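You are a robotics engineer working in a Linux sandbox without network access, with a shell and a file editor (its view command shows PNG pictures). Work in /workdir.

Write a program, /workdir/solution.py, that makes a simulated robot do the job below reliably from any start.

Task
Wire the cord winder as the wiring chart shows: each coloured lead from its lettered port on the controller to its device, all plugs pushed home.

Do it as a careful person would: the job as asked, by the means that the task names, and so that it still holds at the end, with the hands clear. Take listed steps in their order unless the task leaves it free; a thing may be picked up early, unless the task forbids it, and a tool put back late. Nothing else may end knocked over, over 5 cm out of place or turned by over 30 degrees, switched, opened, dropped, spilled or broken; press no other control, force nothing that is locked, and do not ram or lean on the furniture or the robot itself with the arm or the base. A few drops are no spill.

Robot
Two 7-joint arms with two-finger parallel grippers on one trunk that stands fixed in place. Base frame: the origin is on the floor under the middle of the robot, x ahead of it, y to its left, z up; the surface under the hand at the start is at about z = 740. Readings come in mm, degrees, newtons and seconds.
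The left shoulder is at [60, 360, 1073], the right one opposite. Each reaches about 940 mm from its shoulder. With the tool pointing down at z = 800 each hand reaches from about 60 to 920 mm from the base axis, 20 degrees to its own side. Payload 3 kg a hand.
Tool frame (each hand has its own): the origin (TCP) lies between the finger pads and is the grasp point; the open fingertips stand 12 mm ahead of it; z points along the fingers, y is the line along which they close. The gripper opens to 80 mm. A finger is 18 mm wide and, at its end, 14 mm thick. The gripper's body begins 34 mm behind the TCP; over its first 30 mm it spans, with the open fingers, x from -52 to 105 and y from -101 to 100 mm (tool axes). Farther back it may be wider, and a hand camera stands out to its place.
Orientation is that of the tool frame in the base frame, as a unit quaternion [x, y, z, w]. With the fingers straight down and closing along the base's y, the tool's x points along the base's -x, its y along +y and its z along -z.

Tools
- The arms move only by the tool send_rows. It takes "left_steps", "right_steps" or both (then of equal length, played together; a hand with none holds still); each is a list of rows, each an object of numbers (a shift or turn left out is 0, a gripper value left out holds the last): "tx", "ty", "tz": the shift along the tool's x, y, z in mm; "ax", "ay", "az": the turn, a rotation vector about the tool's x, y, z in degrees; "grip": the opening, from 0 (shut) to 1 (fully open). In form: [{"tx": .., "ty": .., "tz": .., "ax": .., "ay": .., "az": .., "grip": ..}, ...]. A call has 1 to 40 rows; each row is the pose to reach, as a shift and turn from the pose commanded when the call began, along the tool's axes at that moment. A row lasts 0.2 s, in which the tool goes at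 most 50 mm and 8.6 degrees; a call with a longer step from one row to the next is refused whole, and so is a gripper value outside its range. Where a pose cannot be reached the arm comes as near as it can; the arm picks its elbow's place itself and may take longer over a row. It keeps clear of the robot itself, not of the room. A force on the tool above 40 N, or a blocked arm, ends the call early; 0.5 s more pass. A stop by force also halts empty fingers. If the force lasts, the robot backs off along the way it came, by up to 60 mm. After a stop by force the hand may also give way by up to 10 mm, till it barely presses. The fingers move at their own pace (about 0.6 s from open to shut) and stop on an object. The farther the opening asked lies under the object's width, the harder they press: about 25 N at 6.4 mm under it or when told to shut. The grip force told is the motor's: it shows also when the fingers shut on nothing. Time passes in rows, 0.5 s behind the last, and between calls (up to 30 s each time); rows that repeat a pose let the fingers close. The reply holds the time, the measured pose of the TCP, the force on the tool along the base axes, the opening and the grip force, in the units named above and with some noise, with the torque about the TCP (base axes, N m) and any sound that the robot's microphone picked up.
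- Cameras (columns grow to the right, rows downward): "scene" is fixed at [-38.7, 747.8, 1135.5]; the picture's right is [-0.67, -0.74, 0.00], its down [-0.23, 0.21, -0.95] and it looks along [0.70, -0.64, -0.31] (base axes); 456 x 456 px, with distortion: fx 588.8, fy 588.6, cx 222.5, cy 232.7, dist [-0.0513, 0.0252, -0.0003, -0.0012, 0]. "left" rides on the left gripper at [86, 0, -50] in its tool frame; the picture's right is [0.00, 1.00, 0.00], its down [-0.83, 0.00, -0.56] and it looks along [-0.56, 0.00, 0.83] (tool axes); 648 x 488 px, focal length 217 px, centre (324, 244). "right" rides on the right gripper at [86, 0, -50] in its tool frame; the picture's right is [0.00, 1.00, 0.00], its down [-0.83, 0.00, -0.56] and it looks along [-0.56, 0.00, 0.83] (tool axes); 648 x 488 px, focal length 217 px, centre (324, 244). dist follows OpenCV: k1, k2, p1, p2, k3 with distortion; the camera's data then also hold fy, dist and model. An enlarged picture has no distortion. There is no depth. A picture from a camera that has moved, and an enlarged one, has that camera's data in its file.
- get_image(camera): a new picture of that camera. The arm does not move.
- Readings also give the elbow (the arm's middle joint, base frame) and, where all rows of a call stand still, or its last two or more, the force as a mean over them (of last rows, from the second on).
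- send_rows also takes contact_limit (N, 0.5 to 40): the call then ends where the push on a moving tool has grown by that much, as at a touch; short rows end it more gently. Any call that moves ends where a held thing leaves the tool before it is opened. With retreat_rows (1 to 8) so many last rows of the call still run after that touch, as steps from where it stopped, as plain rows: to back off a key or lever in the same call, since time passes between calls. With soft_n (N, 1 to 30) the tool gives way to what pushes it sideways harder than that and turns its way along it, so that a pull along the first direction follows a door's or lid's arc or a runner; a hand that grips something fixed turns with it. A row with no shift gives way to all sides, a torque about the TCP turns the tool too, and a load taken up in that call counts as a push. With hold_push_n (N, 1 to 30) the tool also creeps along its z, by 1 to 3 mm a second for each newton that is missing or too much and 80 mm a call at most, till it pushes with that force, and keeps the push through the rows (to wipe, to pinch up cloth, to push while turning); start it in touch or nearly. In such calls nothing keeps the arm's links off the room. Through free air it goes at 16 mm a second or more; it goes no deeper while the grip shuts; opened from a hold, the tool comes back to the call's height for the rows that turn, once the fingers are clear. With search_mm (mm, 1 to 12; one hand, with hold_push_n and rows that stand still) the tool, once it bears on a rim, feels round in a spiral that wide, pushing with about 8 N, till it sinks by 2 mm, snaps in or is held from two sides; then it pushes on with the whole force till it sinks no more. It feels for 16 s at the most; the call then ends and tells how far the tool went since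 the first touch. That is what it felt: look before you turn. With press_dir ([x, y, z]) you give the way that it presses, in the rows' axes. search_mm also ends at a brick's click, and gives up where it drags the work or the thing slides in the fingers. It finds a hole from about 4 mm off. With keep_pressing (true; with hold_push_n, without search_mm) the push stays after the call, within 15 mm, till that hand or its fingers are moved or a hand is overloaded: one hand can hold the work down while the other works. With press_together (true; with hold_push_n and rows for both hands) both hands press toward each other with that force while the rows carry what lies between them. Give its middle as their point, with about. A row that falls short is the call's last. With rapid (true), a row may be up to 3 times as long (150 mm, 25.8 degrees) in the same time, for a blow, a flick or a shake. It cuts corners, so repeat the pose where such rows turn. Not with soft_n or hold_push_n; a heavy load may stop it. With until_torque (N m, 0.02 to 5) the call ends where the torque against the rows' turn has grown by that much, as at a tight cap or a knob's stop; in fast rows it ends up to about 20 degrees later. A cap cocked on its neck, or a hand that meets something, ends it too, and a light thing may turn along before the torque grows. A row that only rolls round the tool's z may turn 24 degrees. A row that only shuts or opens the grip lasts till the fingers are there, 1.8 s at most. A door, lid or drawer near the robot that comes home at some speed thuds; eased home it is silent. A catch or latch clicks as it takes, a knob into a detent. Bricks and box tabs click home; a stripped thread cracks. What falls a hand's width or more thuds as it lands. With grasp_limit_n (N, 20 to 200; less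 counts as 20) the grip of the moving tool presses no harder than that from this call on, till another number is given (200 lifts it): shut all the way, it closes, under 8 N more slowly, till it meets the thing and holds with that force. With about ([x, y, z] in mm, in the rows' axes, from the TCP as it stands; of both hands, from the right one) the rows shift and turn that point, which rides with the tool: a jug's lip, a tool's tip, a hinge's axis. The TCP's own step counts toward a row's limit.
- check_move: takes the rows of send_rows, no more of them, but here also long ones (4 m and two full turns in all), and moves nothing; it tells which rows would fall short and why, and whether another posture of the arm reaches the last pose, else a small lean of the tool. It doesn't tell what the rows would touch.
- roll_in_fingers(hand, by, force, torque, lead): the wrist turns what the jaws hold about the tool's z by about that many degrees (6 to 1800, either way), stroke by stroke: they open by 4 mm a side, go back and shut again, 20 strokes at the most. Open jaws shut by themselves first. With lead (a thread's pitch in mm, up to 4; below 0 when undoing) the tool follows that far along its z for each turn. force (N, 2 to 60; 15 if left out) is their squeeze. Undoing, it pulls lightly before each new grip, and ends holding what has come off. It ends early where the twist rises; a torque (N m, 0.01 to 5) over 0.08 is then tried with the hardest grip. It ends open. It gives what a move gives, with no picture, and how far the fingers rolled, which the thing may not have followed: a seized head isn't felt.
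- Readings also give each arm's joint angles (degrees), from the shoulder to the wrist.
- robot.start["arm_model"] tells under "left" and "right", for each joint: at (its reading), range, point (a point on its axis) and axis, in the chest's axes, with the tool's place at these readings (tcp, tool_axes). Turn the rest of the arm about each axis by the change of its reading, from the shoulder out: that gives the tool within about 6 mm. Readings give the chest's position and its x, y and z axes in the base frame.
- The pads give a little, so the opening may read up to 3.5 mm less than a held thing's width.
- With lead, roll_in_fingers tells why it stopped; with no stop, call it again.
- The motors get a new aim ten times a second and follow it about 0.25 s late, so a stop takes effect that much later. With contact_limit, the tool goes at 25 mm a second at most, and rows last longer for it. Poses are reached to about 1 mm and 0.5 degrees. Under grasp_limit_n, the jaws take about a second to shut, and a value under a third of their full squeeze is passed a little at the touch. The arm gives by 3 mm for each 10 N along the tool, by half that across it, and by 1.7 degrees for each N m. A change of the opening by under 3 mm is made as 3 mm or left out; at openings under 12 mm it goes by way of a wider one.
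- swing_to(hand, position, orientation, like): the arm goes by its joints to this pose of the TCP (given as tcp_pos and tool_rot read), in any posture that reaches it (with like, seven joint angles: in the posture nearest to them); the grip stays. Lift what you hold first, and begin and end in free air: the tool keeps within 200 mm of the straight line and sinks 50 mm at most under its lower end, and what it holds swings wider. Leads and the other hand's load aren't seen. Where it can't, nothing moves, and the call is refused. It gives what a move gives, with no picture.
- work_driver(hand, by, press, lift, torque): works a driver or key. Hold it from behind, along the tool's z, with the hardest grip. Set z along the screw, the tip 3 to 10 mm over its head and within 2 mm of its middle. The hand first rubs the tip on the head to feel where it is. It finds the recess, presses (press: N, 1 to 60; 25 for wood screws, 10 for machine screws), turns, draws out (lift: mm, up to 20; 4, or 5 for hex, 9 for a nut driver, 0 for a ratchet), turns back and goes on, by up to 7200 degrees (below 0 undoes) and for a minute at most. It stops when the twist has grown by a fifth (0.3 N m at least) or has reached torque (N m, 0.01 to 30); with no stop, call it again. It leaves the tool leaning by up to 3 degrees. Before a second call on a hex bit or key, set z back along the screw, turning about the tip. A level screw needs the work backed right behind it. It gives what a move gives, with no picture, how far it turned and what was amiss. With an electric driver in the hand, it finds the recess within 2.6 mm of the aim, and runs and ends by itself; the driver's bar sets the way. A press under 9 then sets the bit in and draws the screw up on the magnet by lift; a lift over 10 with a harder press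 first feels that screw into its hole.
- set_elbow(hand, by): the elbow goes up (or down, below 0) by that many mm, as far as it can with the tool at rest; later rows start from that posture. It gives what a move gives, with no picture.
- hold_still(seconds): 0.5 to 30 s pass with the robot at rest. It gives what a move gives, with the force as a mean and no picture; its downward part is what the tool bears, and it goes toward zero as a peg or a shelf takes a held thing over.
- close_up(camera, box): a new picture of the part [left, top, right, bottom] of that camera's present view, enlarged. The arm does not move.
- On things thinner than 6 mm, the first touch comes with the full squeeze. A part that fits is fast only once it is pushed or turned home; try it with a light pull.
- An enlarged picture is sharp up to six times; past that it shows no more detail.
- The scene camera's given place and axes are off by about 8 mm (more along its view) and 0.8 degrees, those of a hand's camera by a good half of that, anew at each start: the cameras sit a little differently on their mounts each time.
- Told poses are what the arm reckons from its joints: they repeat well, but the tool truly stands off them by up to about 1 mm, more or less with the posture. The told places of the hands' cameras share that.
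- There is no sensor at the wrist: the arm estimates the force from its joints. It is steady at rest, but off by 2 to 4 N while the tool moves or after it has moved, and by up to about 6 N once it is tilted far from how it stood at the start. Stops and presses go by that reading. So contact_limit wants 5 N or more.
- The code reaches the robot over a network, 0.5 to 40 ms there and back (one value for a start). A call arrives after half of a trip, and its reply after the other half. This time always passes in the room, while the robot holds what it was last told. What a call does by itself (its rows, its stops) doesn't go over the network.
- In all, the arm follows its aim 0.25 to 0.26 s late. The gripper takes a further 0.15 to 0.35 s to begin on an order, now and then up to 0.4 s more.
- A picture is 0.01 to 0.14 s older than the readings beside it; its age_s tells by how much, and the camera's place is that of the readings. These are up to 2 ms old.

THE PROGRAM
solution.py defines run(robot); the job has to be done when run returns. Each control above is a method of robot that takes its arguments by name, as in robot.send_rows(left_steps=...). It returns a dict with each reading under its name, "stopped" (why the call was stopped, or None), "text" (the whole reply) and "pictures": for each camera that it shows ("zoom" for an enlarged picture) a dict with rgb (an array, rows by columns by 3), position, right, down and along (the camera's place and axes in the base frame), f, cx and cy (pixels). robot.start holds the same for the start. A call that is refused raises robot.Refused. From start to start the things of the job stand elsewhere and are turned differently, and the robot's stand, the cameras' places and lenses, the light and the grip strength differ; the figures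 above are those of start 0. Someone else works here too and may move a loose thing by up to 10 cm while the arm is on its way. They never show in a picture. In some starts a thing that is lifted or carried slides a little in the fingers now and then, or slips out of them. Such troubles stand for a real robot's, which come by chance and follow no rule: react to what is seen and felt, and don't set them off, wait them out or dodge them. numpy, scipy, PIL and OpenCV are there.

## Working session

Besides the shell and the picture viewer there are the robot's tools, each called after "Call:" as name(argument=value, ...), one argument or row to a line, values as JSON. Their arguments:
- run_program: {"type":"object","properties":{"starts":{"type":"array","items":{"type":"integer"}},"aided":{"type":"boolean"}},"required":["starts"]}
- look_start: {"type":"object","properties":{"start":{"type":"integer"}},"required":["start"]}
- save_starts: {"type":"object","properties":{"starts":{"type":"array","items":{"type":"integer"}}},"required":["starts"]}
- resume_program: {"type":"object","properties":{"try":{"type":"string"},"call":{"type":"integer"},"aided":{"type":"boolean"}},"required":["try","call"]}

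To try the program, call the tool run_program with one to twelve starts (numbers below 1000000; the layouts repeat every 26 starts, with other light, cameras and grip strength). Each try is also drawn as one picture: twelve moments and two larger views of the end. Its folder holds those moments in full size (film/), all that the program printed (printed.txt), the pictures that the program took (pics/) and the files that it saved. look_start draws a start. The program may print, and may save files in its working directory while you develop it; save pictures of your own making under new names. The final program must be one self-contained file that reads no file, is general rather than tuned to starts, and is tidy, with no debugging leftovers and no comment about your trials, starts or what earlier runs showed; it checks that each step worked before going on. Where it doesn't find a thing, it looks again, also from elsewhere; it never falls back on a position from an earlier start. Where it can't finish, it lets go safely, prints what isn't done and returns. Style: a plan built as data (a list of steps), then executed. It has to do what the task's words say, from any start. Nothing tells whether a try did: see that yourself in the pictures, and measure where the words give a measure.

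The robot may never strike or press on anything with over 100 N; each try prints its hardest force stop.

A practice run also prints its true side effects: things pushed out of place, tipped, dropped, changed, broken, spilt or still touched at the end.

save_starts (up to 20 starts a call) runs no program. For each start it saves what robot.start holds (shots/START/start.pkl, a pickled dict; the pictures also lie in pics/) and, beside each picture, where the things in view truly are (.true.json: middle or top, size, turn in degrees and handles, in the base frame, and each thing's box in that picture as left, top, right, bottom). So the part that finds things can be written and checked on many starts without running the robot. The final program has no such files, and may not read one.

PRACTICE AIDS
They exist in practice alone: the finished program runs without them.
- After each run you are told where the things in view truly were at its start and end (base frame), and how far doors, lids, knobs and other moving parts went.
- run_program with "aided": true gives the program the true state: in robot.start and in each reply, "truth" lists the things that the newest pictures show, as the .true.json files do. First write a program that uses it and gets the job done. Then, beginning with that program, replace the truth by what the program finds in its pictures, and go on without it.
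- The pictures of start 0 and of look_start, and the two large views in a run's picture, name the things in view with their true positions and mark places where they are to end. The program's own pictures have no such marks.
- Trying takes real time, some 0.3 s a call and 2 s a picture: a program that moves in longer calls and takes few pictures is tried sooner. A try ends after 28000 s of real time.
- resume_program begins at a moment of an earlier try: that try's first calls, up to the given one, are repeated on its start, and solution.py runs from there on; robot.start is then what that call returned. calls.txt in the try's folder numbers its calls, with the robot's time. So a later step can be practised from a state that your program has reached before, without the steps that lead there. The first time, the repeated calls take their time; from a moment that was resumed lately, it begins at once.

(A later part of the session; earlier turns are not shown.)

Call:
run_program(
  starts=[0,1,2,3,4,5,6,7],
  aided=true,
)

```text
start 0: the program ran to its end; ended at 498 s after 313 calls; force stops 0; side effects: none; picture: runs/013_start0/film.png
truly, at the start (base frame, mm): red lead middle [635.0, 146.0, 743.0]; red plug middle [626.0, 424.0, 747.0], turned 2.0 degrees; red plug middle [673.0, -124.0, 748.0], turned -144.0 degrees; blue lead middle [548.0, 95.0, 743.0]; blue plug middle [550.0, 382.0, 747.0], turned 1.0 degrees; blue plug middle [544.0, -194.0, 747.0], turned 1.0 degrees; yellow lead middle [618.0, 48.0, 744.0]; yellow plug middle [586.0, 323.0, 747.0], turned -174.0 degrees; yellow plug middle [654.0, -227.0, 747.0], turned 9.0 degrees; white lead middle [491.0, 153.0, 743.0]; white plug middle [492.0, 441.0, 747.0], turned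 1.0 degrees; white plug middle [489.0, -135.0, 747.0], turned 175.0 degrees
truly, at the end (base frame, mm): red lead middle [582.0, -32.0, 772.0]; red plug middle [672.0, 67.0, 780.0], turned -90.0 degrees; red plug middle [672.0, -230.0, 780.0], turned -90.0 degrees; blue lead middle [584.0, 59.0, 761.0]; blue plug middle [682.0, 113.0, 780.0], turned -116.0 degrees; blue plug middle [681.0, -95.0, 780.0], turned 90.0 degrees; yellow lead middle [585.0, 210.0, 761.0]; yellow plug middle [670.0, 390.0, 779.0], turned 94.0 degrees; yellow plug middle [668.0, 159.0, 779.0], turned 101.0 degrees; white lead middle [537.0, 155.0, 757.0]; white plug middle [681.0, 270.0, 780.0], turned -87.0 degrees; white plug middle [681.0, 21.0, 780.0], turned -89.0 degrees; wiring chart middle [889.0, 154.0, 873.0], turned -94.0 degrees; red bobbin middle [577.0, -529.0, 766.0], turned -90.0 degrees; red bobbin middle [657.0, -529.0, 766.0], turned -90.0 degrees
connect A - the plug did not go home in A
connect A - the yellow plug is no longer where it was seen
connect A - no loose yellow plug is in sight
seated: 7

start 1: the program ran to its end; ended at 534 s after 319 calls; force stops 0; side effects: none; picture: runs/013_start1/film.png
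truly, at the start (base frame, mm): red lead middle [735.0, -126.0, 744.0]; red plug middle [769.0, 147.0, 747.0], turned -176.0 degrees; red plug middle [697.0, -401.0, 747.0], turned -7.0 degrees; blue lead middle [750.0, 7.0, 743.0]; blue plug middle [751.0, 293.0, 747.0], turned 0.0 degrees; blue plug middle [746.0, -279.0, 747.0], turned 2.0 degrees; yellow lead middle [695.0, -42.0, 743.0]; yellow plug middle [709.0, 236.0, 747.0], turned 3.0 degrees; yellow plug middle [681.0, -319.0, 747.0], turned -1.0 degrees; white lead middle [613.0, -68.0, 743.0]; white plug middle [631.0, 219.0, 747.0], turned -3.0 degrees; white plug middle [594.0, -356.0, 747.0], turned 171.0 degrees
truly, at the end (base frame, mm): red lead middle [679.0, -179.0, 768.0]; red plug middle [772.0, -83.0, 780.0], turned -90.0 degrees; red plug middle [772.0, -380.0, 780.0], turned -90.0 degrees; blue lead middle [666.0, -97.0, 769.0]; blue plug middle [777.0, -37.0, 780.0], turned -90.0 degrees; blue plug middle [782.0, -245.0, 780.0], turned 89.0 degrees; yellow lead middle [681.0, 61.0, 761.0]; yellow plug middle [772.0, 239.0, 780.0], turned 91.0 degrees; yellow plug middle [771.0, 9.0, 780.0], turned 103.0 degrees; white lead middle [638.0, 1.0, 757.0]; white plug middle [782.0, 120.0, 780.0], turned -83.0 degrees; white plug middle [782.0, -129.0, 780.0], turned -94.0 degrees; red bobbin middle [677.0, -679.0, 766.0], turned -90.0 degrees; red bobbin middle [757.0, -679.0, 766.0], turned -90.0 degrees; wiring chart middle [1018.0, -126.0, 873.0], turned -99.0 degrees
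connect B - the pin missed the socket B
connect B - the plug did not go home in B
connect B - no loose blue plug is in sight
seated: 7

start 2: the program ran to its end; ended at 454 s after 283 calls; force stops 0; side effects: none; picture: runs/013_start2/film.png
truly, at the start (base frame, mm): red lead middle [630.0, -143.0, 743.0]; red plug middle [623.0, 134.0, 747.0], turned -6.0 degrees; red plug middle [644.0, -420.0, 747.0], turned -178.0 degrees; blue lead middle [549.0, -129.0, 743.0]; blue plug middle [558.0, 159.0, 747.0], turned 0.0 degrees; blue plug middle [539.0, -417.0, 747.0], turned 0.0 degrees; yellow lead middle [644.0, 76.0, 744.0]; yellow plug middle [685.0, 351.0, 747.0], turned 171.0 degrees; yellow plug middle [599.0, -198.0, 747.0], turned -10.0 degrees; white lead middle [501.0, 60.0, 743.0]; white plug middle [491.0, 348.0, 747.0], turned 3.0 degrees; white plug middle [510.0, -228.0, 747.0], turned 177.0 degrees; wiring chart middle [892.0, -28.0, 873.0], turned -90.0 degrees
truly, at the end (base frame, mm): red lead middle [594.0, -188.0, 757.0]; red plug middle [672.0, -83.0, 780.0], turned -93.0 degrees; red plug middle [672.0, -380.0, 780.0], turned 90.0 degrees; blue lead middle [553.0, -128.0, 756.0]; blue plug middle [681.0, -37.0, 780.0], turned 89.0 degrees; blue plug middle [681.0, -245.0, 780.0], turned 90.0 degrees; yellow lead middle [569.0, 75.0, 758.0]; yellow plug middle [671.0, 240.0, 780.0], turned -90.0 degrees; yellow plug middle [672.0, 9.0, 780.0], turned 92.0 degrees; white lead middle [540.0, 12.0, 758.0]; white plug middle [682.0, 120.0, 780.0], turned -87.0 degrees; white plug middle [682.0, -129.0, 780.0], turned -93.0 degrees; red bobbin middle [577.0, -679.0, 766.0], turned -90.0 degrees; red bobbin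 middle [657.0, -679.0, 766.0], turned -90.0 degrees; wiring chart middle [892.0, -28.0, 873.0], turned -90.0 degrees; gold bobbin middle [577.0, -747.0, 766.0], turned -90.0 degrees
seated: 8

start 3: the program ran to its end; ended at 628 s after 372 calls; force stops 2, the hardest at 56 N; side effects: red lead b is still touched; white lead is still touched; picture: runs/013_start3/film.png
truly, at the start (base frame, mm): red lead middle [620.0, -177.0, 743.0]; red plug middle [641.0, 100.0, 747.0], turned -4.0 degrees; red plug middle [599.0, -454.0, 747.0], turned 175.0 degrees; blue lead middle [529.0, -118.0, 744.0]; blue plug middle [522.0, 167.0, 747.0], turned -1.0 degrees; blue plug middle [536.0, -404.0, 747.0], turned -179.0 degrees; yellow lead middle [579.0, -58.0, 743.0]; yellow plug middle [572.0, 220.0, 747.0], turned 10.0 degrees; yellow plug middle [588.0, -336.0, 747.0], turned 3.0 degrees; white lead middle [518.0, 41.0, 744.0]; white plug middle [552.0, 325.0, 747.0], turned -6.0 degrees; white plug middle [493.0, -241.0, 747.0], turned -169.0 degrees; wiring chart middle [921.0, -32.0, 873.0], turned -81.0 degrees
truly, at the end (base frame, mm): red lead middle [607.0, -98.0, 797.0]; red plug middle [671.0, -83.0, 779.0], turned -91.0 degrees; red plug middle [567.0, -166.0, 877.0], turned -130.0 degrees; blue lead middle [558.0, -137.0, 785.0]; blue plug middle [682.0, -37.0, 780.0], turned -90.0 degrees; blue plug middle [681.0, -245.0, 780.0], turned 90.0 degrees; yellow lead middle [580.0, 64.0, 775.0]; yellow plug middle [672.0, 240.0, 780.0], turned -91.0 degrees; yellow plug middle [671.0, 8.0, 780.0], turned -94.0 degrees; white lead middle [579.0, -48.0, 811.0]; white plug middle [682.0, 120.0, 780.0], turned -89.0 degrees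; white plug middle [680.0, -129.0, 780.0], turned 90.0 degrees; wiring chart middle [921.0, -32.0, 873.0], turned -81.0 degrees
connect lamp - the yellow plug sits badly in the fingers
connect motor - the red plug is no longer where it was seen
connect motor - the red plug is not alone between the fingers
connect motor - stopped in row 4 (right hand): the force on the tool passed its limit at 56 N (the reading
inspect - the right hand is caught
inspect - the right hand is caught
inspect - the right hand is caught
seated: 7

start 4: the program ran to its end; ended at 592 s after 358 calls; force stops 1, the hardest at 41 N; side effects: none; picture: runs/013_start4/film.png
truly, at the start (base frame, mm): red lead middle [727.0, -113.0, 743.0]; red plug middle [706.0, 164.0, 747.0], turned 5.0 degrees; red plug middle [748.0, -390.0, 747.0], turned -176.0 degrees; blue lead middle [654.0, -128.0, 744.0]; blue plug middle [667.0, 158.0, 747.0], turned -3.0 degrees; blue plug middle [638.0, -416.0, 747.0], turned 177.0 degrees; yellow lead middle [672.0, -42.0, 743.0]; yellow plug middle [676.0, 235.0, 747.0], turned 179.0 degrees; yellow plug middle [662.0, -319.0, 747.0], turned -1.0 degrees; white lead middle [590.0, -28.0, 743.0]; white plug middle [581.0, 260.0, 747.0], turned 3.0 degrees; white plug middle [599.0, -316.0, 747.0], turned 177.0 degrees
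truly, at the end (base frame, mm): red lead middle [694.0, -185.0, 757.0]; red plug middle [770.0, -83.0, 779.0], turned -75.0 degrees; red plug middle [771.0, -380.0, 780.0], turned -57.0 degrees; blue lead middle [635.0, -74.0, 751.0]; blue plug middle [771.0, -37.0, 780.0], turned -84.0 degrees; blue plug middle [649.0, -192.0, 748.0], turned 76.0 degrees; yellow lead middle [692.0, 46.0, 759.0]; yellow plug middle [770.0, 239.0, 780.0], turned 98.0 degrees; yellow plug middle [771.0, 9.0, 779.0], turned 117.0 degrees; white lead middle [656.0, 5.0, 775.0]; white plug middle [780.0, 120.0, 780.0], turned -88.0 degrees; white plug middle [781.0, -129.0, 780.0], turned 90.0 degrees; red bobbin middle [677.0, -679.0, 766.0], turned -90.0 degrees; red bobbin middle [757.0, -679.0, 766.0], turned -90.0 degrees; gold bobbin middle [677.0, -747.0, 766.0], turned -90.0 degrees
connect B - the plug did not go home in B
connect B - the blue plug sits badly in the fingers
connect counter - the blue plug is not between the fingers
connect counter - stopped in row 3 (left hand): the force on the tool passed its limit at 41 N (the readings
connect B - the left arm falls short
connect counter - the blue plug is no longer where it was seen
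seated: 6

start 5: the program ran to its end; ended at 524 s after 322 calls; force stops 0; side effects: none; picture: runs/013_start5/film.png
truly, at the start (base frame, mm): red lead middle [727.0, -51.0, 743.0]; red plug middle [751.0, 226.0, 747.0], turned -5.0 degrees; red plug middle [701.0, -327.0, 747.0], turned 174.0 degrees; blue lead middle [604.0, -31.0, 743.0]; blue plug middle [631.0, 255.0, 747.0], turned -3.0 degrees; blue plug middle [575.0, -318.0, 747.0], turned -3.0 degrees; yellow lead middle [720.0, 122.0, 743.0]; yellow plug middle [744.0, 399.0, 747.0], turned 3.0 degrees; yellow plug middle [698.0, -155.0, 747.0], turned -3.0 degrees; white lead middle [582.0, 127.0, 743.0]; white plug middle [584.0, 415.0, 747.0], turned 1.0 degrees; white plug middle [580.0, -161.0, 747.0], turned 174.0 degrees
truly, at the end (base frame, mm): red lead middle [691.0, -79.0, 767.0]; red plug middle [771.0, 17.0, 780.0], turned 97.0 degrees; red plug middle [772.0, -280.0, 780.0], turned -90.0 degrees; blue lead middle [648.0, -29.0, 755.0]; blue plug middle [782.0, 63.0, 780.0], turned -100.0 degrees; blue plug middle [782.0, -145.0, 780.0], turned 90.0 degrees; yellow lead middle [692.0, 148.0, 761.0]; yellow plug middle [772.0, 340.0, 780.0], turned -91.0 degrees; yellow plug middle [772.0, 109.0, 780.0], turned 103.0 degrees; white lead middle [638.0, 103.0, 759.0]; white plug middle [782.0, 220.0, 780.0], turned -74.0 degrees; white plug middle [782.0, -29.0, 780.0], turned -100.0 degrees; red bobbin middle [677.0, -579.0, 766.0], turned -90.0 degrees; red bobbin middle [757.0, -579.0, 766.0], turned -90.0 degrees; wiring chart middle [1031.0, 135.0, 873.0], turned -75.0 degrees; gold bobbin middle [677.0, -647.0, 766.0], turned -90.0 degrees
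seated: 8

start 6: the program ran to its end; ended at 554 s after 352 calls; force stops 0; side effects: none; picture: runs/013_start6/film.png
truly, at the start (base frame, mm): red lead middle [747.0, -91.0, 743.0]; red plug middle [752.0, 187.0, 747.0], turned -1.0 degrees; red plug middle [741.0, -369.0, 747.0], turned 178.0 degrees; blue lead middle [621.0, -70.0, 743.0]; blue plug middle [578.0, 214.0, 747.0], turned 10.0 degrees; blue plug middle [662.0, -355.0, 747.0], turned 11.0 degrees; yellow lead middle [734.0, 126.0, 743.0]; yellow plug middle [781.0, 400.0, 747.0], turned -2.0 degrees; yellow plug middle [688.0, -148.0, 747.0], turned -8.0 degrees; white lead middle [620.0, 75.0, 744.0]; white plug middle [627.0, 362.0, 747.0], turned 0.0 degrees; white plug middle [615.0, -211.0, 747.0], turned -172.0 degrees
truly, at the end (base frame, mm): red lead middle [684.0, -129.0, 764.0]; red plug middle [750.0, -22.0, 755.0], turned -161.0 degrees; red plug middle [771.0, -330.0, 779.0], turned -88.0 degrees; blue lead middle [644.0, -84.0, 757.0]; blue plug middle [781.0, 13.0, 780.0], turned -91.0 degrees; blue plug middle [782.0, -195.0, 780.0], turned 90.0 degrees; yellow lead middle [671.0, 149.0, 757.0]; yellow plug middle [772.0, 290.0, 780.0], turned -90.0 degrees; yellow plug middle [768.0, 58.0, 779.0], turned -99.0 degrees; white lead middle [641.0, 39.0, 758.0]; white plug middle [782.0, 170.0, 780.0], turned -89.0 degrees; white plug middle [782.0, -79.0, 780.0], turned -90.0 degrees; red bobbin middle [677.0, -629.0, 766.0], turned -90.0 degrees; red bobbin middle [757.0, -629.0, 766.0], turned -90.0 degrees; wiring chart middle [1036.0, 119.0, 873.0], turned -84.0 degrees; white bobbin middle [757.0, -697.0, 766.0], turned -90.0 degrees
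connect A - the plug did not go home in A
connect A - the yellow plug cannot be reached where it lies
connect C - the plug did not go home in C
connect C - the right arm falls short
connect A - no loose yellow plug is in sight
connect C - the red plug cannot be reached where it lies
seated: 6

start 7: the program ran to its end; ended at 475 s after 306 calls; force stops 0; side effects: none; picture: runs/013_start7/film.png
truly, at the start (base frame, mm): red lead middle [684.0, 13.0, 745.0]; red plug middle [729.0, 273.0, 747.0], turned -19.0 degrees; red plug middle [681.0, -257.0, 747.0], turned 172.0 degrees; blue lead middle [626.0, 29.0, 743.0]; blue plug middle [631.0, 317.0, 747.0], turned 0.0 degrees; blue plug middle [618.0, -259.0, 747.0], turned 1.0 degrees; yellow lead middle [706.0, 179.0, 743.0]; yellow plug middle [732.0, 453.0, 747.0], turned 174.0 degrees; yellow plug middle [683.0, -95.0, 747.0], turned -5.0 degrees; white lead middle [603.0, 159.0, 743.0]; white plug middle [596.0, 447.0, 747.0], turned 2.0 degrees; white plug middle [565.0, -122.0, 747.0], turned 155.0 degrees
truly, at the end (base frame, mm): red lead middle [673.0, -36.0, 760.0]; red plug middle [770.0, 67.0, 779.0], turned -79.0 degrees; red plug middle [772.0, -230.0, 780.0], turned -89.0 degrees; blue lead middle [638.0, 33.0, 757.0]; blue plug middle [781.0, 113.0, 780.0], turned -88.0 degrees; blue plug middle [781.0, -95.0, 780.0], turned -91.0 degrees; yellow lead middle [666.0, 223.0, 758.0]; yellow plug middle [771.0, 390.0, 780.0], turned -90.0 degrees; yellow plug middle [768.0, 158.0, 779.0], turned 104.0 degrees; white lead middle [637.0, 152.0, 757.0]; white plug middle [782.0, 270.0, 780.0], turned -81.0 degrees; white plug middle [782.0, 21.0, 780.0], turned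 -99.0 degrees; red bobbin middle [677.0, -529.0, 766.0], turned -90.0 degrees; red bobbin middle [757.0, -529.0, 766.0], turned -90.0 degrees; wiring chart middle [1013.0, 40.0, 873.0], turned -97.0 degrees
connect A - the plug did not go home in A
connect A - the yellow plug cannot be reached where it lies
connect A - the yellow plug cannot be reached where it lies
seated: 7
```

```bash
cd /workdir && ls runs | tail -10 && cat runs/013_start0/log.txt | cut -c1-260
```

```text
011_start3
012_start0
013_start0
013_start1
013_start2
013_start3
013_start4
013_start5
013_start6
013_start7
Machine(origin=array([687.9, 390.3, 780.4]), yaw=np.float64(0.016371910415493667)) [array([ 88.4,   3.3, -54.5]), array([ 89. ,   0.6, -41.8])]
table 740.4225127433607 [np.float64(740.1510297187081), np.float64(739.8452371390109)]
== A yellow [ 656.5 -226.9  747.5] -81 0.98 1.7 None of 8 t 54.5 []
shift yellow [ 656.5 -226.9  747.5] -81 to [ 572.1 -247.   747.5] -81 (90, 25)
down right yellow seen [ 652.6 -226.7  747.5] -82 0.99 1.7 crowded True touched False [ 0.2  0.1 -0.6  0.3  0.3]
pinch width 29.1
== A yellow [ 574.1 -246.8  747.5] -82 0.98 1.7 right of 8 t 79.9 []
down right yellow seen [ 572.4 -246.8  747.5] -83 0.75 1.0 crowded True touched False [ 0.4  0.3 -0.2 -0.2 -0.2]
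grasp width 13.7 24.7
aim A rear [ 0.9 -0.  -1.6] pitch 3.75 clarity 0.90 0.68 holes [array([ 0. , -0.3, -0.9])]
enter True depth 2.2 [-7.8  0.6  0.8 -0.   0.2]
   drive load 20.8 past -4.7 [-20.8  -6.9   1.6] False 
   drive load 21.9 past -4.4 [-21.9  -7.2   2.6] False 
   drive load 26.2 past -4.0 [-26.2  -8.4   1.6] False 
   drive load 19.6 past -5.1 [-19.6  -3.5   0.7] False 
   drive load 23.4 past -5.0 [-23.4  -3.3  -0.8] False 
   drive load 27.1 past -5.0 [-27.1  -4.5   0.4] False 
press False gap 5.1
SETBACK connect A the plug did not go home in A
== A yellow [643.4 129.3 747.5] 9 0.48 1.0 left of 9 t 135.5 []
SETBACK connect A the yellow plug is no longer where it was seen
== lamp yellow [565.6 279.6 747.5] 109 0.94 1.0 left of 7 t 151.3 ['red']
shift red [627.7 418.9 747.5] 91 to [566.9 448.9 747.5] 91 (-90, 15)
down left red seen [626.5 420.6 747.5] 90 0.99 1.6 crowded True touched False [ 0.9  0.4  0.4 -0.5  0.4]
pinch width 29.1
== lamp yellow [564.7 280.8 747.5] 110 0.94 0.8 left of 8 t 175.3 []
down left yellow seen [561.  286.1 747.5] 110 0.82 1.5 crowded True touched False [ 0.8 -0.2  0.5  0.2  0. ]
grasp width 13.7 24.6
aim lamp rear [-5.4  0.1 -0.7] pitch 2.75 clarity 0.89 0.66 holes [array([ 0. , -0.2, -0.8])]
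enter False depth 2.6 [-7.4 -0.5  0.  -0.1  0.1]
   drive load 20.5 past -3.2 [-20.5  -1.3   2.9] False 
   drive load 24.7 past -2.8 [-24.7  -2.2   2.4] True 
== C red [550.8 448.6 747.5] 96 0.94 1.6 left of 8 t 212.6 []
down left red seen [549.  449.7 747.5] 96 0.75 1.2 crowded False touched False [ 0.1  0.9  0.9 -0.1  0.2]
grasp width 13.7 25.0
aim C rear [-2.3  0.2 -3. ] pitch 0.25 clarity 0.91 0.69 holes [array([ 0. , -0.2, -0.9])]
enter False depth 2.4 [-7.6 -0.2 -0.   0.2 -0.1]
   drive load 11.2 past -1.5 [-11.2   2.4   2.9] True 
== B blue [551.7 372.1 747.5] 90 0.96 1.5 left of 6 t 255.3 []
down left blue seen [549.8 373.5 747.5] 89 0.75 1.0 crowded False touched False [ 0.1  0.5 -0.2 -0.2  0.2]
grasp width 13.7 25.6
aim B rear [-2.4  0.2 -2.9] pitch 0.0 clarity 0.89 0.52 holes [array([-0. ,  0.3, -0.4])]
enter False depth 4.5 [-25.5  -0.4   0.1   0.1   0. ]
   drive load 13.5 past -1.5 [-13.5   0.2   1.9] True 
== sensor white [494.4 432.  747.5] 90 0.9 1.0 left of 5 t 296.6 []
down left white seen [492.  432.5 747.5] 90 0.73 1.0 crowded False touched False [ 0.2 -0.1  0.3  0.2 -0. ]
grasp width 14.0 24.7
aim sensor rear [-2.8  0.2 -0.2] pitch -0.5 clarity 0.88 0.73 holes [array([ 0. , -0.3, -0.7])]
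enter False depth 4.7 [-25.3  -0.1  -0.3  -0.2   0.2]
   drive load 19.0 past -4.2 [-19.    0.6   4.5] False 
   drive load 19.3 past -2.7 [-19.3   0.6   5.1] True 
== D white [ 491.  -119.2  747.5] -91 0.91 0.9 right of 4 t 335.0 []
down right white seen [ 488.5 -119.6  747.5] -91 0.71 0.6 crowded False touched False [-0.3  0.5  0.6 -0.2 -0.1]
grasp width 14.0 24.6
aim D rear [-0.2 -0.2 -0.7] pitch 0.75 clarity 0.73 0.58 holes [array([ 0. , -0.2, -0.6])]
enter False depth 4.2 [-25.8   0.2  -0.2  -0.1  -0.1]
   drive load 11.9 past -1.5 [-11.9  -2.1   1.6] True 
== counter blue [ 554.7 -175.1  747.5] -91 0.98 1.6 right of 3 t 374.3 ['red']
shift red [ 608.9 -100.3  747.5] -87 to [ 519.1 -110.3  747.5] -87 (90, 15)
down right red seen [ 606.9 -101.8  747.5] -89 0.99 1.7 crowded True touched False [-0.1  0.1 -0.4 -0.1  0.1]
pinch width 29.1
== counter blue [ 555.4 -175.4  747.5] -91 0.98 1.6 right of 4 t 399.1 []
down right blue seen [ 553.4 -176.5  747.5] -92 0.73 1.0 crowded False touched False [ 0.3 -0.   0.2 -0.2  0.2]
grasp width 13.7 25.5
aim counter rear [-0.7 -0.  -1.1] pitch 0.5 clarity 0.85 0.40 holes [array([ 0. , -0.3, -0.7])]
enter False depth 4.7 [-25.3   0.    0.2  -0.1   0.2]
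   drive load 11.7 past -2.4 [-11.7  -1.9   4.4] True 
== motor red [ 528.3 -111.   747.5] -111 0.95 1.3 None of 2 t 435.4 []
shift red [ 528.3 -111.   747.5] -111 to [ 543.1 -171.   747.5] -76 (90, 15)
down right red seen [ 526.  -112.2  747.5] -111 0.99 1.7 crowded True touched False [-0.3  0.3  0.1  0.3 -0.1]
pinch width 29.1
== motor red [ 544.8 -170.9  747.5] -83 0.99 1.5 right of 3 t 459.9 []
down right red seen [ 543.3 -171.2  747.5] -83 0.75 1.0 crowded False touched False [-0.   0.3 -0.4 -0.1 -0. ]
grasp width 14.0 24.8
aim motor rear [-0.1  0.1 -1. ] pitch 0.75 clarity 0.89 0.44 holes [array([ 0. , -0.2, -1. ])]
enter False depth 2.2 [-7.8  0.2  0.2  0.2 -0.1]
   drive load 11.5 past -1.6 [-11.5  -2.4   1.8] True 
SETBACK connect A no loose yellow plug is in sight
gap red -0.5 1.51
gap blue 0.5 1.46
gap white -0.5 1.49
gap red -0.5 1.39
gap blue -1.0 1.5
gap white 0.0 1.57
gap yellow 0.5 1.34
```

```bash
cd /workdir && for s in 1 3 4; do echo "#### $s"; grep -v unreachable runs/013_start$s/log.txt | cut -c1-200; done
```

```text
#### 1
Machine(origin=array([787.2, 241. , 779.6]), yaw=np.float64(0.07453969525155209)) [array([ 77.1,   0.8, -42.6]), array([ 87.8,   1. , -51.6])]
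table 739.5947970813406 [np.float64(739.9510081645811), np.float64(740.7452490419323)]
== A yellow [ 681.4 -317.8  747.8] -94 0.98 1.5 right of 8 t 54.0 []
down right yellow seen [ 682.1 -318.8  747.8] -93 0.76 1.0 crowded True touched False [-0.1  0.5  0.1 -0.  -0.2]
grasp width 13.3 36.2
aim A rear [-0.   0.2 -0.1] pitch 0.0 clarity 0.90 0.56 holes [array([ 0. , -0.2,  0.4])]
enter False depth 3.1 [-6.9  0.2  0.1 -0.  -0. ]
   drive load 17.5 past -3.2 [-17.5  -4.6   1.8] False 
   drive load 17.4 past -2.4 [-17.4  -4.4   1.3] False 
   drive load 16.7 past -0.0 [-16.7  -5.    1.8] True 
== lamp yellow [672.3 224.5 747.8] 107 0.98 1.7 left of 9 t 99.7 ['blue', 'red']
shift blue [749.7 283.7 747.8] 89 to [666.1 283.6 747.8] 74 (-90, 15)
down left blue seen [748.4 283.1 747.8] 89 0.98 1.7 crowded True touched False [ 0.7 -0.5 -0.3  0.1  0.1]
pinch width 29.1
== lamp yellow [671.5 224.4 747.8] 107 0.99 1.3 left of 10 t 124.9 ['red']
shift red [767.9 147.8 747.8] 92 to [587.3 147.6 747.8] 77 (-90, 25)
down left red seen [766.8 147.8 747.8] 91 0.99 1.7 crowded True touched False [ 0.1  0.2 -0.  -0.3 -0.2]
pinch width 29.1
== lamp yellow [671.5 224.5 747.8] 106 0.99 1.4 left of 9 t 152.3 []
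down left yellow seen [670.8 225.2 747.8] 108 0.76 1.3 crowded True touched False [0.1 0.1 0.  0.1 0.1]
grasp width 13.4 36.0
aim lamp rear [-0.3  0.1 -1. ] pitch 0.25 clarity 0.89 0.54 holes [array([ 0. , -0.9, -1. ])]
enter False depth 2.9 [-7.1  0.1  0.2 -0.3 -0.2]
   drive load 8.0 past -0.0 [-8.   0.1 -1.1] True 
== C red [587.9 148.  747.8] 81 0.97 1.5 left of 7 t 188.4 []
down left red seen [586.9 148.1 747.8] 81 0.77 1.6 crowded False touched False [ 0.6 -0.7  0.  -0.   0.2]
grasp width 13.6 36.2
aim C rear [ 0.5  0.1 -1.2] pitch 0.0 clarity 0.85 0.43 holes [array([ 0. , -0.5, -0.7])]
enter False depth 2.9 [-7.1 -0.5  0.  -0.1  0.2]
   drive load 9.0 past -0.3 [-9.   4.4 -1.2] True 
== B blue [646.  287.7 747.8] 85 0.96 1.7 None of 6 t 228.7 []
shift blue [646.  287.7 747.8] 85 to [611.  327.7 747.8] 85 (-78, 15)
down left blue seen [644.5 287.5 747.8] 86 0.99 1.7 crowded True touched False [-0.7 -0.5 -0.1  0.4 -0.2]
pinch width 29.1
== B blue [614.4 329.2 747.8] 97 0.93 1.7 left of 5 t 253.2 []
down left blue seen [613.2 329.2 747.8] 97 0.77 1.5 crowded False touched False [-0.   0.2 -0.1  0.  -0.2]
grasp width 13.8 36.4
aim B rear [-5.   1.   8.1] pitch 2.5 clarity 0.46 0.17 holes [array([ 0. , -0.5, -0.5])]
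enter True depth -5.3 [-35.3  -0.2  -0.3   0.   -0.4]
SETBACK connect B the pin missed the socket B
== B blue [ 647.3 -172.7  747.8] -7 0.99 1.4 right of 6 t 305.1 []
down right blue seen [ 649.7 -172.7  747.8] -8 0.72 0.7 crowded False touched False [ 0.3  0.8  0.3 -0.   0.2]
grasp width 13.8 36.2
aim B rear [-2.6  0.3 -0.1] pitch 1.25 clarity 0.82 0.32 holes [array([ 0. , -0.2,  0.4])]
enter False depth 4.6 [-25.4  -0.2  -0.3  -0.1  -0.1]
   drive load -3.9 past -5.8 [ 3.9  1.4 -0.5] False : the force on the tool changed by as mu
   drive load 4.5 past -6.4 [-4.5  0.9  1.3] False : the force on the tool changed by as mu
press False gap 6.4
SETBACK connect B the plug did not go home in B
== sensor white [630.9 210.  747.8] 86 0.93 0.9 left of 5 t 352.2 []
down left white seen [630.  210.8 747.8] 86 0.74 1.0 crowded False touched False [ 0.  -0.2 -0.5 -0.3  0.4]
grasp width 13.6 35.7
aim sensor rear [-1.9  0.3 -1.1] pitch -0.25 clarity 0.85 0.62 holes [array([ 0. , -0.6, -0.7])]
enter False depth 4.8 [-25.2   0.1  -0.2  -0.2   0.1]
   drive load 15.2 past -1.9 [-15.2   1.5   3.3] True 
== D white [ 594.3 -335.6  747.8] -93 0.93 0.9 right of 4 t 389.9 []
down right white seen [ 595.1 -336.4  747.8] -92 0.71 0.6 crowded False touched False [ 0.2  0.2  0.1  0.2 -0.3]
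grasp width 13.6 35.5
aim D rear [-1.3  0.3 -0.1] pitch -0.25 clarity 0.85 0.64 holes [array([ 0. , -0.2,  0.2])]
enter False depth 4.7 [-25.3   0.2   0.1   0.1  -0.2]
   drive load 9.5 past -0.8 [-9.5 -2.2  2.3] True 
== counter blue [ 694.7 -213.   747.8] -89 0.92 1.3 None of 2 t 430.3 []
shift blue [ 694.7 -213.   747.8] -89 to [ 647.7 -213.1  747.8] -89 (90, 15)
down right blue seen [ 695.1 -214.3  747.8] -90 0.95 1.4 crowded True touched False [-0.4  0.2 -0.  -0.2  0.2]
pinch width 29.1
== counter blue [ 649.3 -212.6  747.8] -91 0.91 1.3 right of 3 t 455.5 []
down right blue seen [ 649.7 -213.7  747.8] -92 0.75 1.4 crowded False touched False [-0.1  0.1  0.7 -0.1 -0.3]
grasp width 13.8 35.8
aim counter rear [-0.3  0.2 -0.4] pitch 0.0 clarity 0.87 0.34 holes [array([ 0. , -0.4,  0.3])]
enter False depth 4.3 [-25.7   0.3   0.4   0.   -0. ]
   drive load 11.9 past -0.3 [-11.9  -0.8   4. ] True 
== motor red [ 677.8 -386.   747.8] -91 0.99 1.7 right of 1 t 492.8 []
down right red seen [ 677.9 -387.1  747.8] -92 0.76 1.2 crowded False touched False [ 0.2  0.2  0.  -0.3  0. ]
grasp width 13.8 36.4
aim motor rear [-0.2  0.3 -0.2] pitch -0.25 clarity 0.88 0.54 holes [array([ 0. , -0.7,  0.3])]
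enter False depth 3.0 [-7.  -0.3  0.2  0.4 -0. ]
   drive load 10.6 past -0.9 [-10.6   1.4   1.8] True 
SETBACK connect B no loose blue plug is in sight
gap red 1.0 1.5
gap blue 0.5 1.56
gap white 0.0 1.65
gap red 0.5 1.64
gap yellow 0.5 1.4
gap white -0.5 1.64
gap yellow 0.0 1.24
#### 3
Machine(origin=array([685.7, 239.7, 777.4]), yaw=np.float64(0.06240866102274842)) [array([ 86.9,  -3.1, -51.2]), array([ 97.4,  -3.3, -55.2])]
table 737.4436042418195 [np.float64(740.0452453030517), np.float64(739.3395374008525)]
== A yellow [ 586.5 -335.6  747.2] -87 0.99 1.4 right of 8 t 52.3 ['red']
shift red [638.   98.3 747.2] 86 to [485.8 108.2 747.2] 86 (-90, 15)
down left red seen [639.7  99.1 747.2] 86 1.0 1.7 crowded True touched False [-0.1  0.3  0.7 -0.2 -0. ]
pinch width 29.1
== A yellow [ 584.7 -335.6  747.2] -88 0.99 1.1 right of 8 t 78.6 []
down right yellow seen [ 585.9 -335.4  747.2] -89 0.73 1.0 crowded False touched False [ 0.7  0.1 -0.1 -0.   0.1]
grasp width 13.9 33.9
aim A rear [ 4.1 -0.2  0.2] pitch -1.0 clarity 0.82 0.31 holes []
enter False depth 4.4 [-5.6 -0.4 -0.  -0.1  0.3]
   drive load 10.0 past -0.8 [-10.   -3.5   3.1] False 
   drive load 10.0 past 0.6 [-10.   -4.4   4.3] False 
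   drive load 9.3 past 2.7 [-9.3 -3.2  2.6] True 
== lamp yellow [552.1 209.2 747.2] 96 0.99 1.5 left of 9 t 121.9 []
down left yellow seen [552.  214.1 747.2] 99 0.83 1.7 crowded False touched False [ 0.2 -0.2  0.1 -0.1 -0.3]
grasp width 13.9 34.4
aim lamp rear [-3.1 -0.2 -0.5] pitch 8.0 clarity 0.88 0.55 holes [array([ 0. , -0.3,  0.7])]
SETBACK connect lamp the yellow plug sits badly in the fingers
== lamp yellow [562.1 396.7 747.2] 24 0.93 1.7 None of 7 t 162.3 []
shift yellow [562.1 396.7 747.2] 24 to [539.5 436.6 747.2] 24 (-90, 15)
down left yellow seen [563.  397.7 747.2] 24 0.99 1.6 crowded True touched False [-0.3  0.3 -0.1 -0.1 -0. ]
pinch width 29.1
== lamp yellow [540.2 434.3 747.2] 34 0.92 1.7 left of 8 t 189.7 []
down left yellow seen [540.1 433.3 747.2] 33 0.74 1.0 crowded False touched False [-0.1 -0.5  0.7  0.1  0.2]
grasp width 13.6 34.4
aim lamp rear [ 1.9 -0.1 -0.5] pitch -0.5 clarity 0.88 0.69 holes [array([ 0. , -0.8,  1.3])]
enter False depth 3.3 [-6.7 -0.3  0.4  0.2  0.1]
   drive load 14.3 past -2.6 [-14.3   1.1   0.9] False 
   drive load 11.1 past -0.2 [-11.1   2.   -0.2] False 
   drive load 10.8 past 1.1 [-10.8   1.2  -0.2] True 
== C red [488.9 109.9 747.2] 88 0.96 1.5 left of 7 t 225.2 ['red']
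shift red [628.4 -86.5 747.2] -102 to [558.  -76.6 747.2] -87 (90, 15)
down right red seen [629.  -85.9 747.2] -102 0.99 1.7 crowded True touched False [ 0.4  0.2  0.2 -0.2  0. ]
pinch width 29.1
== C red [474.  110.2 747.2] 95 0.95 1.4 left of 6 t 255.3 []
down left red seen [474.7 110.3 747.2] 95 0.74 1.3 crowded True touched False [ 0.4 -0.4 -0.   0.   0. ]
grasp width 13.3 34.5
aim C rear [ 1.6 -0.2 -3. ] pitch 2.0 clarity 0.91 0.59 holes [array([-0. ,  0.2,  0.5])]
enter False depth 2.6 [-7.4  0.3  0.   0.  -0.2]
   drive load 12.5 past -2.2 [-12.5   4.7   0.9] False 
   drive load 12.8 past -0.7 [-12.8   4.5   1.2] True 
== B blue [514.6 157.  747.2] 88 0.97 1.0 left of 5 t 295.9 []
down left blue seen [515.9 158.  747.2] 87 0.76 1.0 crowded True touched False [ 0.2 -0.3  0.6  0.   0.1]
grasp width 13.6 34.1
aim B rear [-1.5 -0.3 -1. ] pitch 0.25 clarity 0.82 0.18 holes [array([-0. ,  0.3,  0.4])]
enter False depth 3.8 [-26.2  -0.1  -0.2   0.    0.3]
   drive load 11.3 past -1.2 [-11.3   2.2   2.7] True 
== sensor white [566.5 352.6 747.2] 80 0.83 1.0 left of 5 t 335.8 []
down left white seen [567.9 350.8 747.2] 80 0.72 0.7 crowded False touched False [ 0.3 -0.3  0.3  0.2 -0.3]
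grasp width 13.8 34.2
aim sensor rear [-1.1 -0.1 -0.4] pitch -0.5 clarity 0.86 0.70 holes [array([ 0. , -0. ,  0.6])]
enter False depth 4.7 [-25.3  -0.4   0.2   0.2   0.1]
   drive load 15.2 past -3.9 [-15.2   0.9   5.3] False 
   drive load 14.9 past -2.5 [-14.9   0.6   5. ] False 
   drive load 15.0 past -0.4 [-15.    0.2   5.7] True 
== D white [ 503.6 -190.4  747.2] -86 0.8 0.6 right of 4 t 375.1 []
down right white seen [ 505.  -190.8  747.2] -86 0.48 0.3 crowded True touched False [-0.6  0.2 -0.1 -0.2  0.5]
grasp width 13.6 34.0
aim D rear [-1.1 -0.1  0.7] pitch -1.5 clarity 0.72 0.61 holes [array([ 0. , -0.7,  1. ])]
enter False depth 4.9 [-25.1  -0.   -0.1   0.2   0.3]
   drive load 17.6 past -3.7 [-17.6  -2.2   5.6] False 
   drive load 16.5 past -2.7 [-16.5  -2.7   4.5] False 
   drive load 16.6 past -0.8 [-16.6  -2.2   3.7] False 
   drive load 17.0 past 0.3 [-17.   -1.3   3.5] False 
   drive load 16.9 past 2.5 [-16.9  -3.7   3.9] True 
== counter blue [ 552.4 -390.5  747.2] -89 0.98 1.7 right of 2 t 418.1 []
down right blue seen [ 553.2 -391.1  747.2] -89 0.73 0.9 crowded False touched False [ 0.1 -0.7  0.1  0.2  0.2]
grasp width 13.6 33.5
aim counter rear [-0.7 -0.2 -0.1] pitch 0.25 clarity 0.86 0.46 holes [array([ 0. , -0.6,  0.9])]
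enter False depth 4.9 [-25.1  -0.4  -0.1   0.2  -0.1]
   drive load 9.1 past -0.2 [-9.1  0.   0.8] True 
== motor red [570.3 -78.  747.2] -101 0.65 1.0 right of 1 t 453.9 []
SETBACK connect motor the red plug is no longer where it was seen
== motor red [570.1 -78.  747.2] -101 0.65 0.9 None of 1 t 473.1 []
shift red [570.1 -78.  747.2] -101 to [ 552.1 -178.1  747.2] -41 (90, 15)
down right red seen [571.9 -78.8 747.2] -101 0.91 0.9 crowded True touched False [-0.4 -0.1  0.1 -0.1 -0. ]
pinch width 29.1
caught [ 551.4 -180.1  832.2   48.3   15.4] [ 5.3  2.6 -2.1]
== motor red [ 559.1 -171.7  747.2] -64 0.8 1.3 right of 1 t 506.5 []
down right red seen [ 560.2 -171.8  747.2] -65 0.74 1.0 crowded True touched True [1.2 1.8 5.6 0.  0.1]
grasp width 6.5 25.5
SETBACK connect motor the red plug is not alone between the fingers
== motor red [ 562.9 -168.3  747.2] -63 0.79 1.1 None of 1 t 531.4 []
shift red [ 562.9 -168.3  747.2] -63 to [ 522.1 -188.4  747.2] -63 (90, 15)
down right red seen [ 563.8 -168.9  747.2] -64 0.84 1.7 crowded True touched False [-0.   0.7  0.4 -0.2 -0.1]
pinch width 29.1
== motor red [ 531.7 -182.   747.2] -76 0.77 1.4 right of 1 t 558.7 []
down right red seen [ 533.  -181.8  747.2] -76 0.57 0.9 crowded True touched False [ 0.7  0.1  1.3 -0.3 -0.2]
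grasp width 13.4 34.1
SETBACK connect motor stopped in row 4 (right hand): the force on the tool passed its limit at 56 N (the readings are from after the stop); the commanded pose is now the measured one
caught [ 548.7 -212.8  837.4  -47.    24.2] [ 6.6  7.6 -4.5]
caught [ 548.9 -189.2  862.4  -47.2   24.2] [ 4.4  4.8 -4.9]
caught [ 551.4 -192.6  866.   -46.4   23.9] [  7.6   7.1 -10.1]
caught [ 551.7 -121.9  886.9  -47.    24. ] [ 5.3 -0.2 -7.2]
SETBACK inspect the right hand is caught
caught [ 553.3 -160.3  885.9  -47.    23.7] [  9.1   3.9 -12.4]
caught [ 552.5 -138.6  889.4  -47.1   23.8] [  8.3   2.1 -10.4]
caught [ 554.2 -161.   886.4  -46.    23.7] [  7.8   5.5 -11.4]
caught [ 557.  -100.1  887.7  -47.    23.9] [ 4.2 -2.5 -8.1]
SETBACK inspect the right hand is caught
caught [ 557.4 -157.7  889.2  -46.7   23.6] [  6.5   2.7 -10.3]
caught [ 557.3 -134.7  892.1  -47.    23.6] [ 4.9  1.3 -8.6]
caught [ 559.5 -160.7  889.8  -46.3   23.5] [  6.2   3.4 -10.8]
caught [562.2 -97.9 891.3 -47.   23.6] [ 4.5 -1.6 -8.5]
SETBACK inspect the right hand is caught
#### 4
Machine(origin=array([786.2, 239.7, 776.7]), yaw=np.float64(-0.018641310853562087)) [array([ 83.4,  -4.9, -41. ]), array([ 82.2,   1.9, -46.1])]
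table 736.6752807555856 [np.float64(740.0452380421428), np.float64(740.3510081645811)]
== A yellow [ 660.  -319.5  747.7] -92 0.98 1.3 right of 8 t 52.4 []
down right yellow seen [ 662.1 -319.2  747.7] -92 0.74 1.1 crowded True touched False [0.5 0.1 0.2 0.1 0.1]
grasp width 13.9 25.1
aim A rear [-0.1  0.   0.7] pitch -1.0 clarity 0.87 0.67 holes [array([-0. , -0.3,  2.7])]
enter False depth 4.1 [-5.9  0.4 -0.4 -0.1  0.1]
   drive load 7.3 past 0.8 [-7.3 -2.   0.2] True 
== lamp yellow [648.6 226.4 747.7] 114 0.99 1.6 left of 9 t 93.4 []
down left yellow seen [650.  226.2 747.7] 114 0.74 0.8 crowded False touched False [-0.2 -0.5 -0.6  0.2 -0.3]
grasp width 14.0 24.9
aim lamp rear [ 1.  -0.1 -1.2] pitch -0.25 clarity 0.87 0.45 holes [array([0. , 0.3, 1.8])]
enter False depth 3.8 [-6.2 -0.3  0.2 -0.  -0.1]
   drive load 7.6 past -0.6 [-7.6 -1.3  1.1] True 
== C red [703.7 164.1 747.7] 95 0.98 1.3 None of 6 t 130.6 []
shift red [703.7 164.1 747.7] 95 to [629.2 104.2 747.7] 80 (-90, 15)
down left red seen [703.9 164.5 747.7] 96 0.98 1.7 crowded True touched False [-0.2 -0.1 -0.4 -0.2 -0.2]
pinch width 29.3
== C red [629.5 103.9 747.7] 79 0.95 1.5 left of 6 t 156.2 []
down left red seen [631.  103.3 747.7] 79 0.75 1.1 crowded False touched False [-0.3 -0.  -0.3 -0.2 -0.1]
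grasp width 13.9 24.3
aim C rear [ 0.6 -0.2 -0.8] pitch -1.0 clarity 0.71 0.17 holes []
enter False depth 3.6 [-6.4 -0.1  0.8 -0.   0.1]
   drive load 15.5 past -1.5 [-15.5   4.1   1.9] False 
   drive load 18.8 past -0.6 [-18.8   4.4   3.7] True 
== B blue [664.6 147.6 747.7] 94 0.95 1.2 left of 5 t 195.7 []
down left blue seen [665.8 148.5 747.7] 94 0.73 1.2 crowded True touched False [-0.2 -0.5 -0.2 -0.   0.3]
grasp width 13.7 24.6
aim B rear [-0.7 -0.1 -0.4] pitch -1.5 clarity 0.64 0.36 holes []
enter False depth 4.0 [-26.    0.6   0.1  -0.4   0. ]
   drive load -2.6 past -6.3 [ 2.6 -1.7  2.4] False  the force on the tool changed by as muc
   drive load 9.8 past -10.4 [-9.8 -1.8  0.7] False  the force on the tool changed by as muc
press False gap 10.7
SETBACK connect B the plug did not go home in B
== B blue [ 656.9 -394.1  747.7] -94 0.94 1.7 right of 4 t 248.2 []
down right blue seen [ 659.1 -394.6  747.7] -94 0.76 1.3 crowded False touched False [ 0.1  0.2  0.6 -0.1  0.2]
grasp width 13.7 25.1
aim B rear [-8.2 -0.2 -4.8] pitch 17.25 clarity 0.56 0.24 holes []
SETBACK connect B the blue plug sits badly in the fingers
== sensor white [580.1 250.6 747.7] 92 0.93 1.0 left of 4 t 301.3 []
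down left white seen [581.4 250.5 747.7] 92 0.71 0.8 crowded False touched False [ 0.1 -0.2 -0.2  0.2 -0.2]
grasp width 13.7 25.0
aim sensor rear [-1.1 -0.  -0.6] pitch -0.5 clarity 0.54 0.47 holes [array([0. , 0.2, 1.5])]
enter False depth 4.7 [-25.3  -0.    0.6   0.    0.2]
   drive load 23.0 past -4.1 [-23.    4.    4.5] False 
   drive load 25.2 past -3.2 [-25.2   2.8   6.1] False 
   drive load 25.0 past -1.9 [-25.    4.2   5.3] False 
   drive load 24.6 past -0.3 [-24.6   4.4   5.1] True 
== D white [ 597.1 -297.1  747.7] -88 0.92 0.8 right of 4 t 340.4 []
down right white seen [ 599.2 -297.5  747.7] -88 0.72 0.8 crowded False touched False [ 0.1 -0.  -0.   0.   0. ]
grasp width 14.0 25.1
aim D rear [-2.5  0.   0.3] pitch -1.0 clarity 0.82 0.70 holes [array([-0. , -0.5,  2.4])]
enter False depth 4.6 [-25.4  -0.1   0.1   0.2   0.4]
   drive load 16.1 past -1.5 [-16.1  -3.6   3.5] False 
   drive load 15.2 past 0.2 [-15.2  -2.6   3.4] True 
== counter blue [665.1 101.  747.7] 57 0.66 0.9 None of 2 t 379.8 []
shift blue [665.1 101.  747.7] 57 to [623.2 161.1 747.7] 57 (-90, 15)
down left blue seen [665.9 101.7 747.7] 57 0.77 1.7 crowded True touched False [ 0.5 -0.8  0.6  0.2  0.5]
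pinch width 29.0
caught [621.1 163.5 873.7 -33.   15.1] [ 3.  -0.9 -0.5]
caught [622.1 178.9 884.6 -32.3  15.1] [ 3.5 -5.8 -4.4]
== counter blue [621.8 161.2 747.7] 58 0.96 1.5 None of 2 t 411.7 []
shift blue [621.8 161.2 747.7] 58 to [593.2 191.2 747.7] 58 (-90, 15)
down left blue seen [622.2 161.6 747.7] 58 0.98 1.7 crowded True touched False [-0.  -0.5  0.4  0.2  0.2]
pinch width 3.1
SETBACK connect counter the blue plug is not between the fingers
== counter blue [624.5 148.  747.7] 58 0.76 1.6 None of 2 t 436.9 []
shift blue [624.5 148.  747.7] 58 to [600.2 188.  747.7] 58 (-90, 15)
down left blue seen [624.5 149.  747.7] 58 0.83 1.7 crowded True touched False [0.2 0.4 0.3 0.1 0.1]
pinch width 29.1
SETBACK connect counter stopped in row 3 (left hand): the force on the tool passed its limit at 41 N (the readings are from after the stop); the commanded pose is now the measured one
caught [605.5 180.6 786.  -30.3  16.5] [ 4.3 -3.8 -1.6]
caught [611.2 181.4 827.7 -28.8  17.5] [ 4.  -3.4 -2.8]
== motor red [ 718.8 -388.1  747.7] -103 0.99 1.5 None of 2 t 469.2 []
shift red [ 718.8 -388.1  747.7] -103 to [ 665.  -378.   747.7] -88 (90, 15)
down right red seen [ 720.7 -388.   747.7] -104 0.99 1.7 crowded True touched False [-0.1  0.3 -0.5 -0.2 -0.2]
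pinch width 29.1
== motor red [ 661.2 -379.9  747.7] -108 0.99 1.6 right of 2 t 493.2 []
down right red seen [ 663.4 -380.   747.7] -109 0.74 1.0 crowded False touched False [ 0.2 -0.1 -1.   0.2 -0.1]
grasp width 13.9 25.0
aim motor rear [ 0.5 -0.  -0.1] pitch -1.0 clarity 0.84 0.64 holes [array([-0. , -0.8,  2.3])]
enter False depth 4.0 [-6.  -0.1  0.5  0.2  0.2]
   drive load 6.9 past 0.7 [-6.9  0.9  1.2] True 
== B blue [617.7 171.5 747.7] 60 0.82 1.6 left of 1 t 529.5 []
down left blue seen [619.2 171.1 747.7] 58 0.55 1.1 crowded True touched False [ 0.  -0.1  0.1  0.2  0. ]
grasp width 13.9 24.5
SETBACK connect B the left arm falls short
== counter blue [ 638.2 -188.9  747.7] -21 0.96 1.4 right of 2 t 577.2 []
SETBACK connect counter the blue plug is no longer where it was seen
gap red -0.5 1.54
gap white 0.5 1.33
gap red 2.5 1.5
gap yellow -0.5 1.44
gap white 0.0 1.49
gap yellow 0.0 1.35
```

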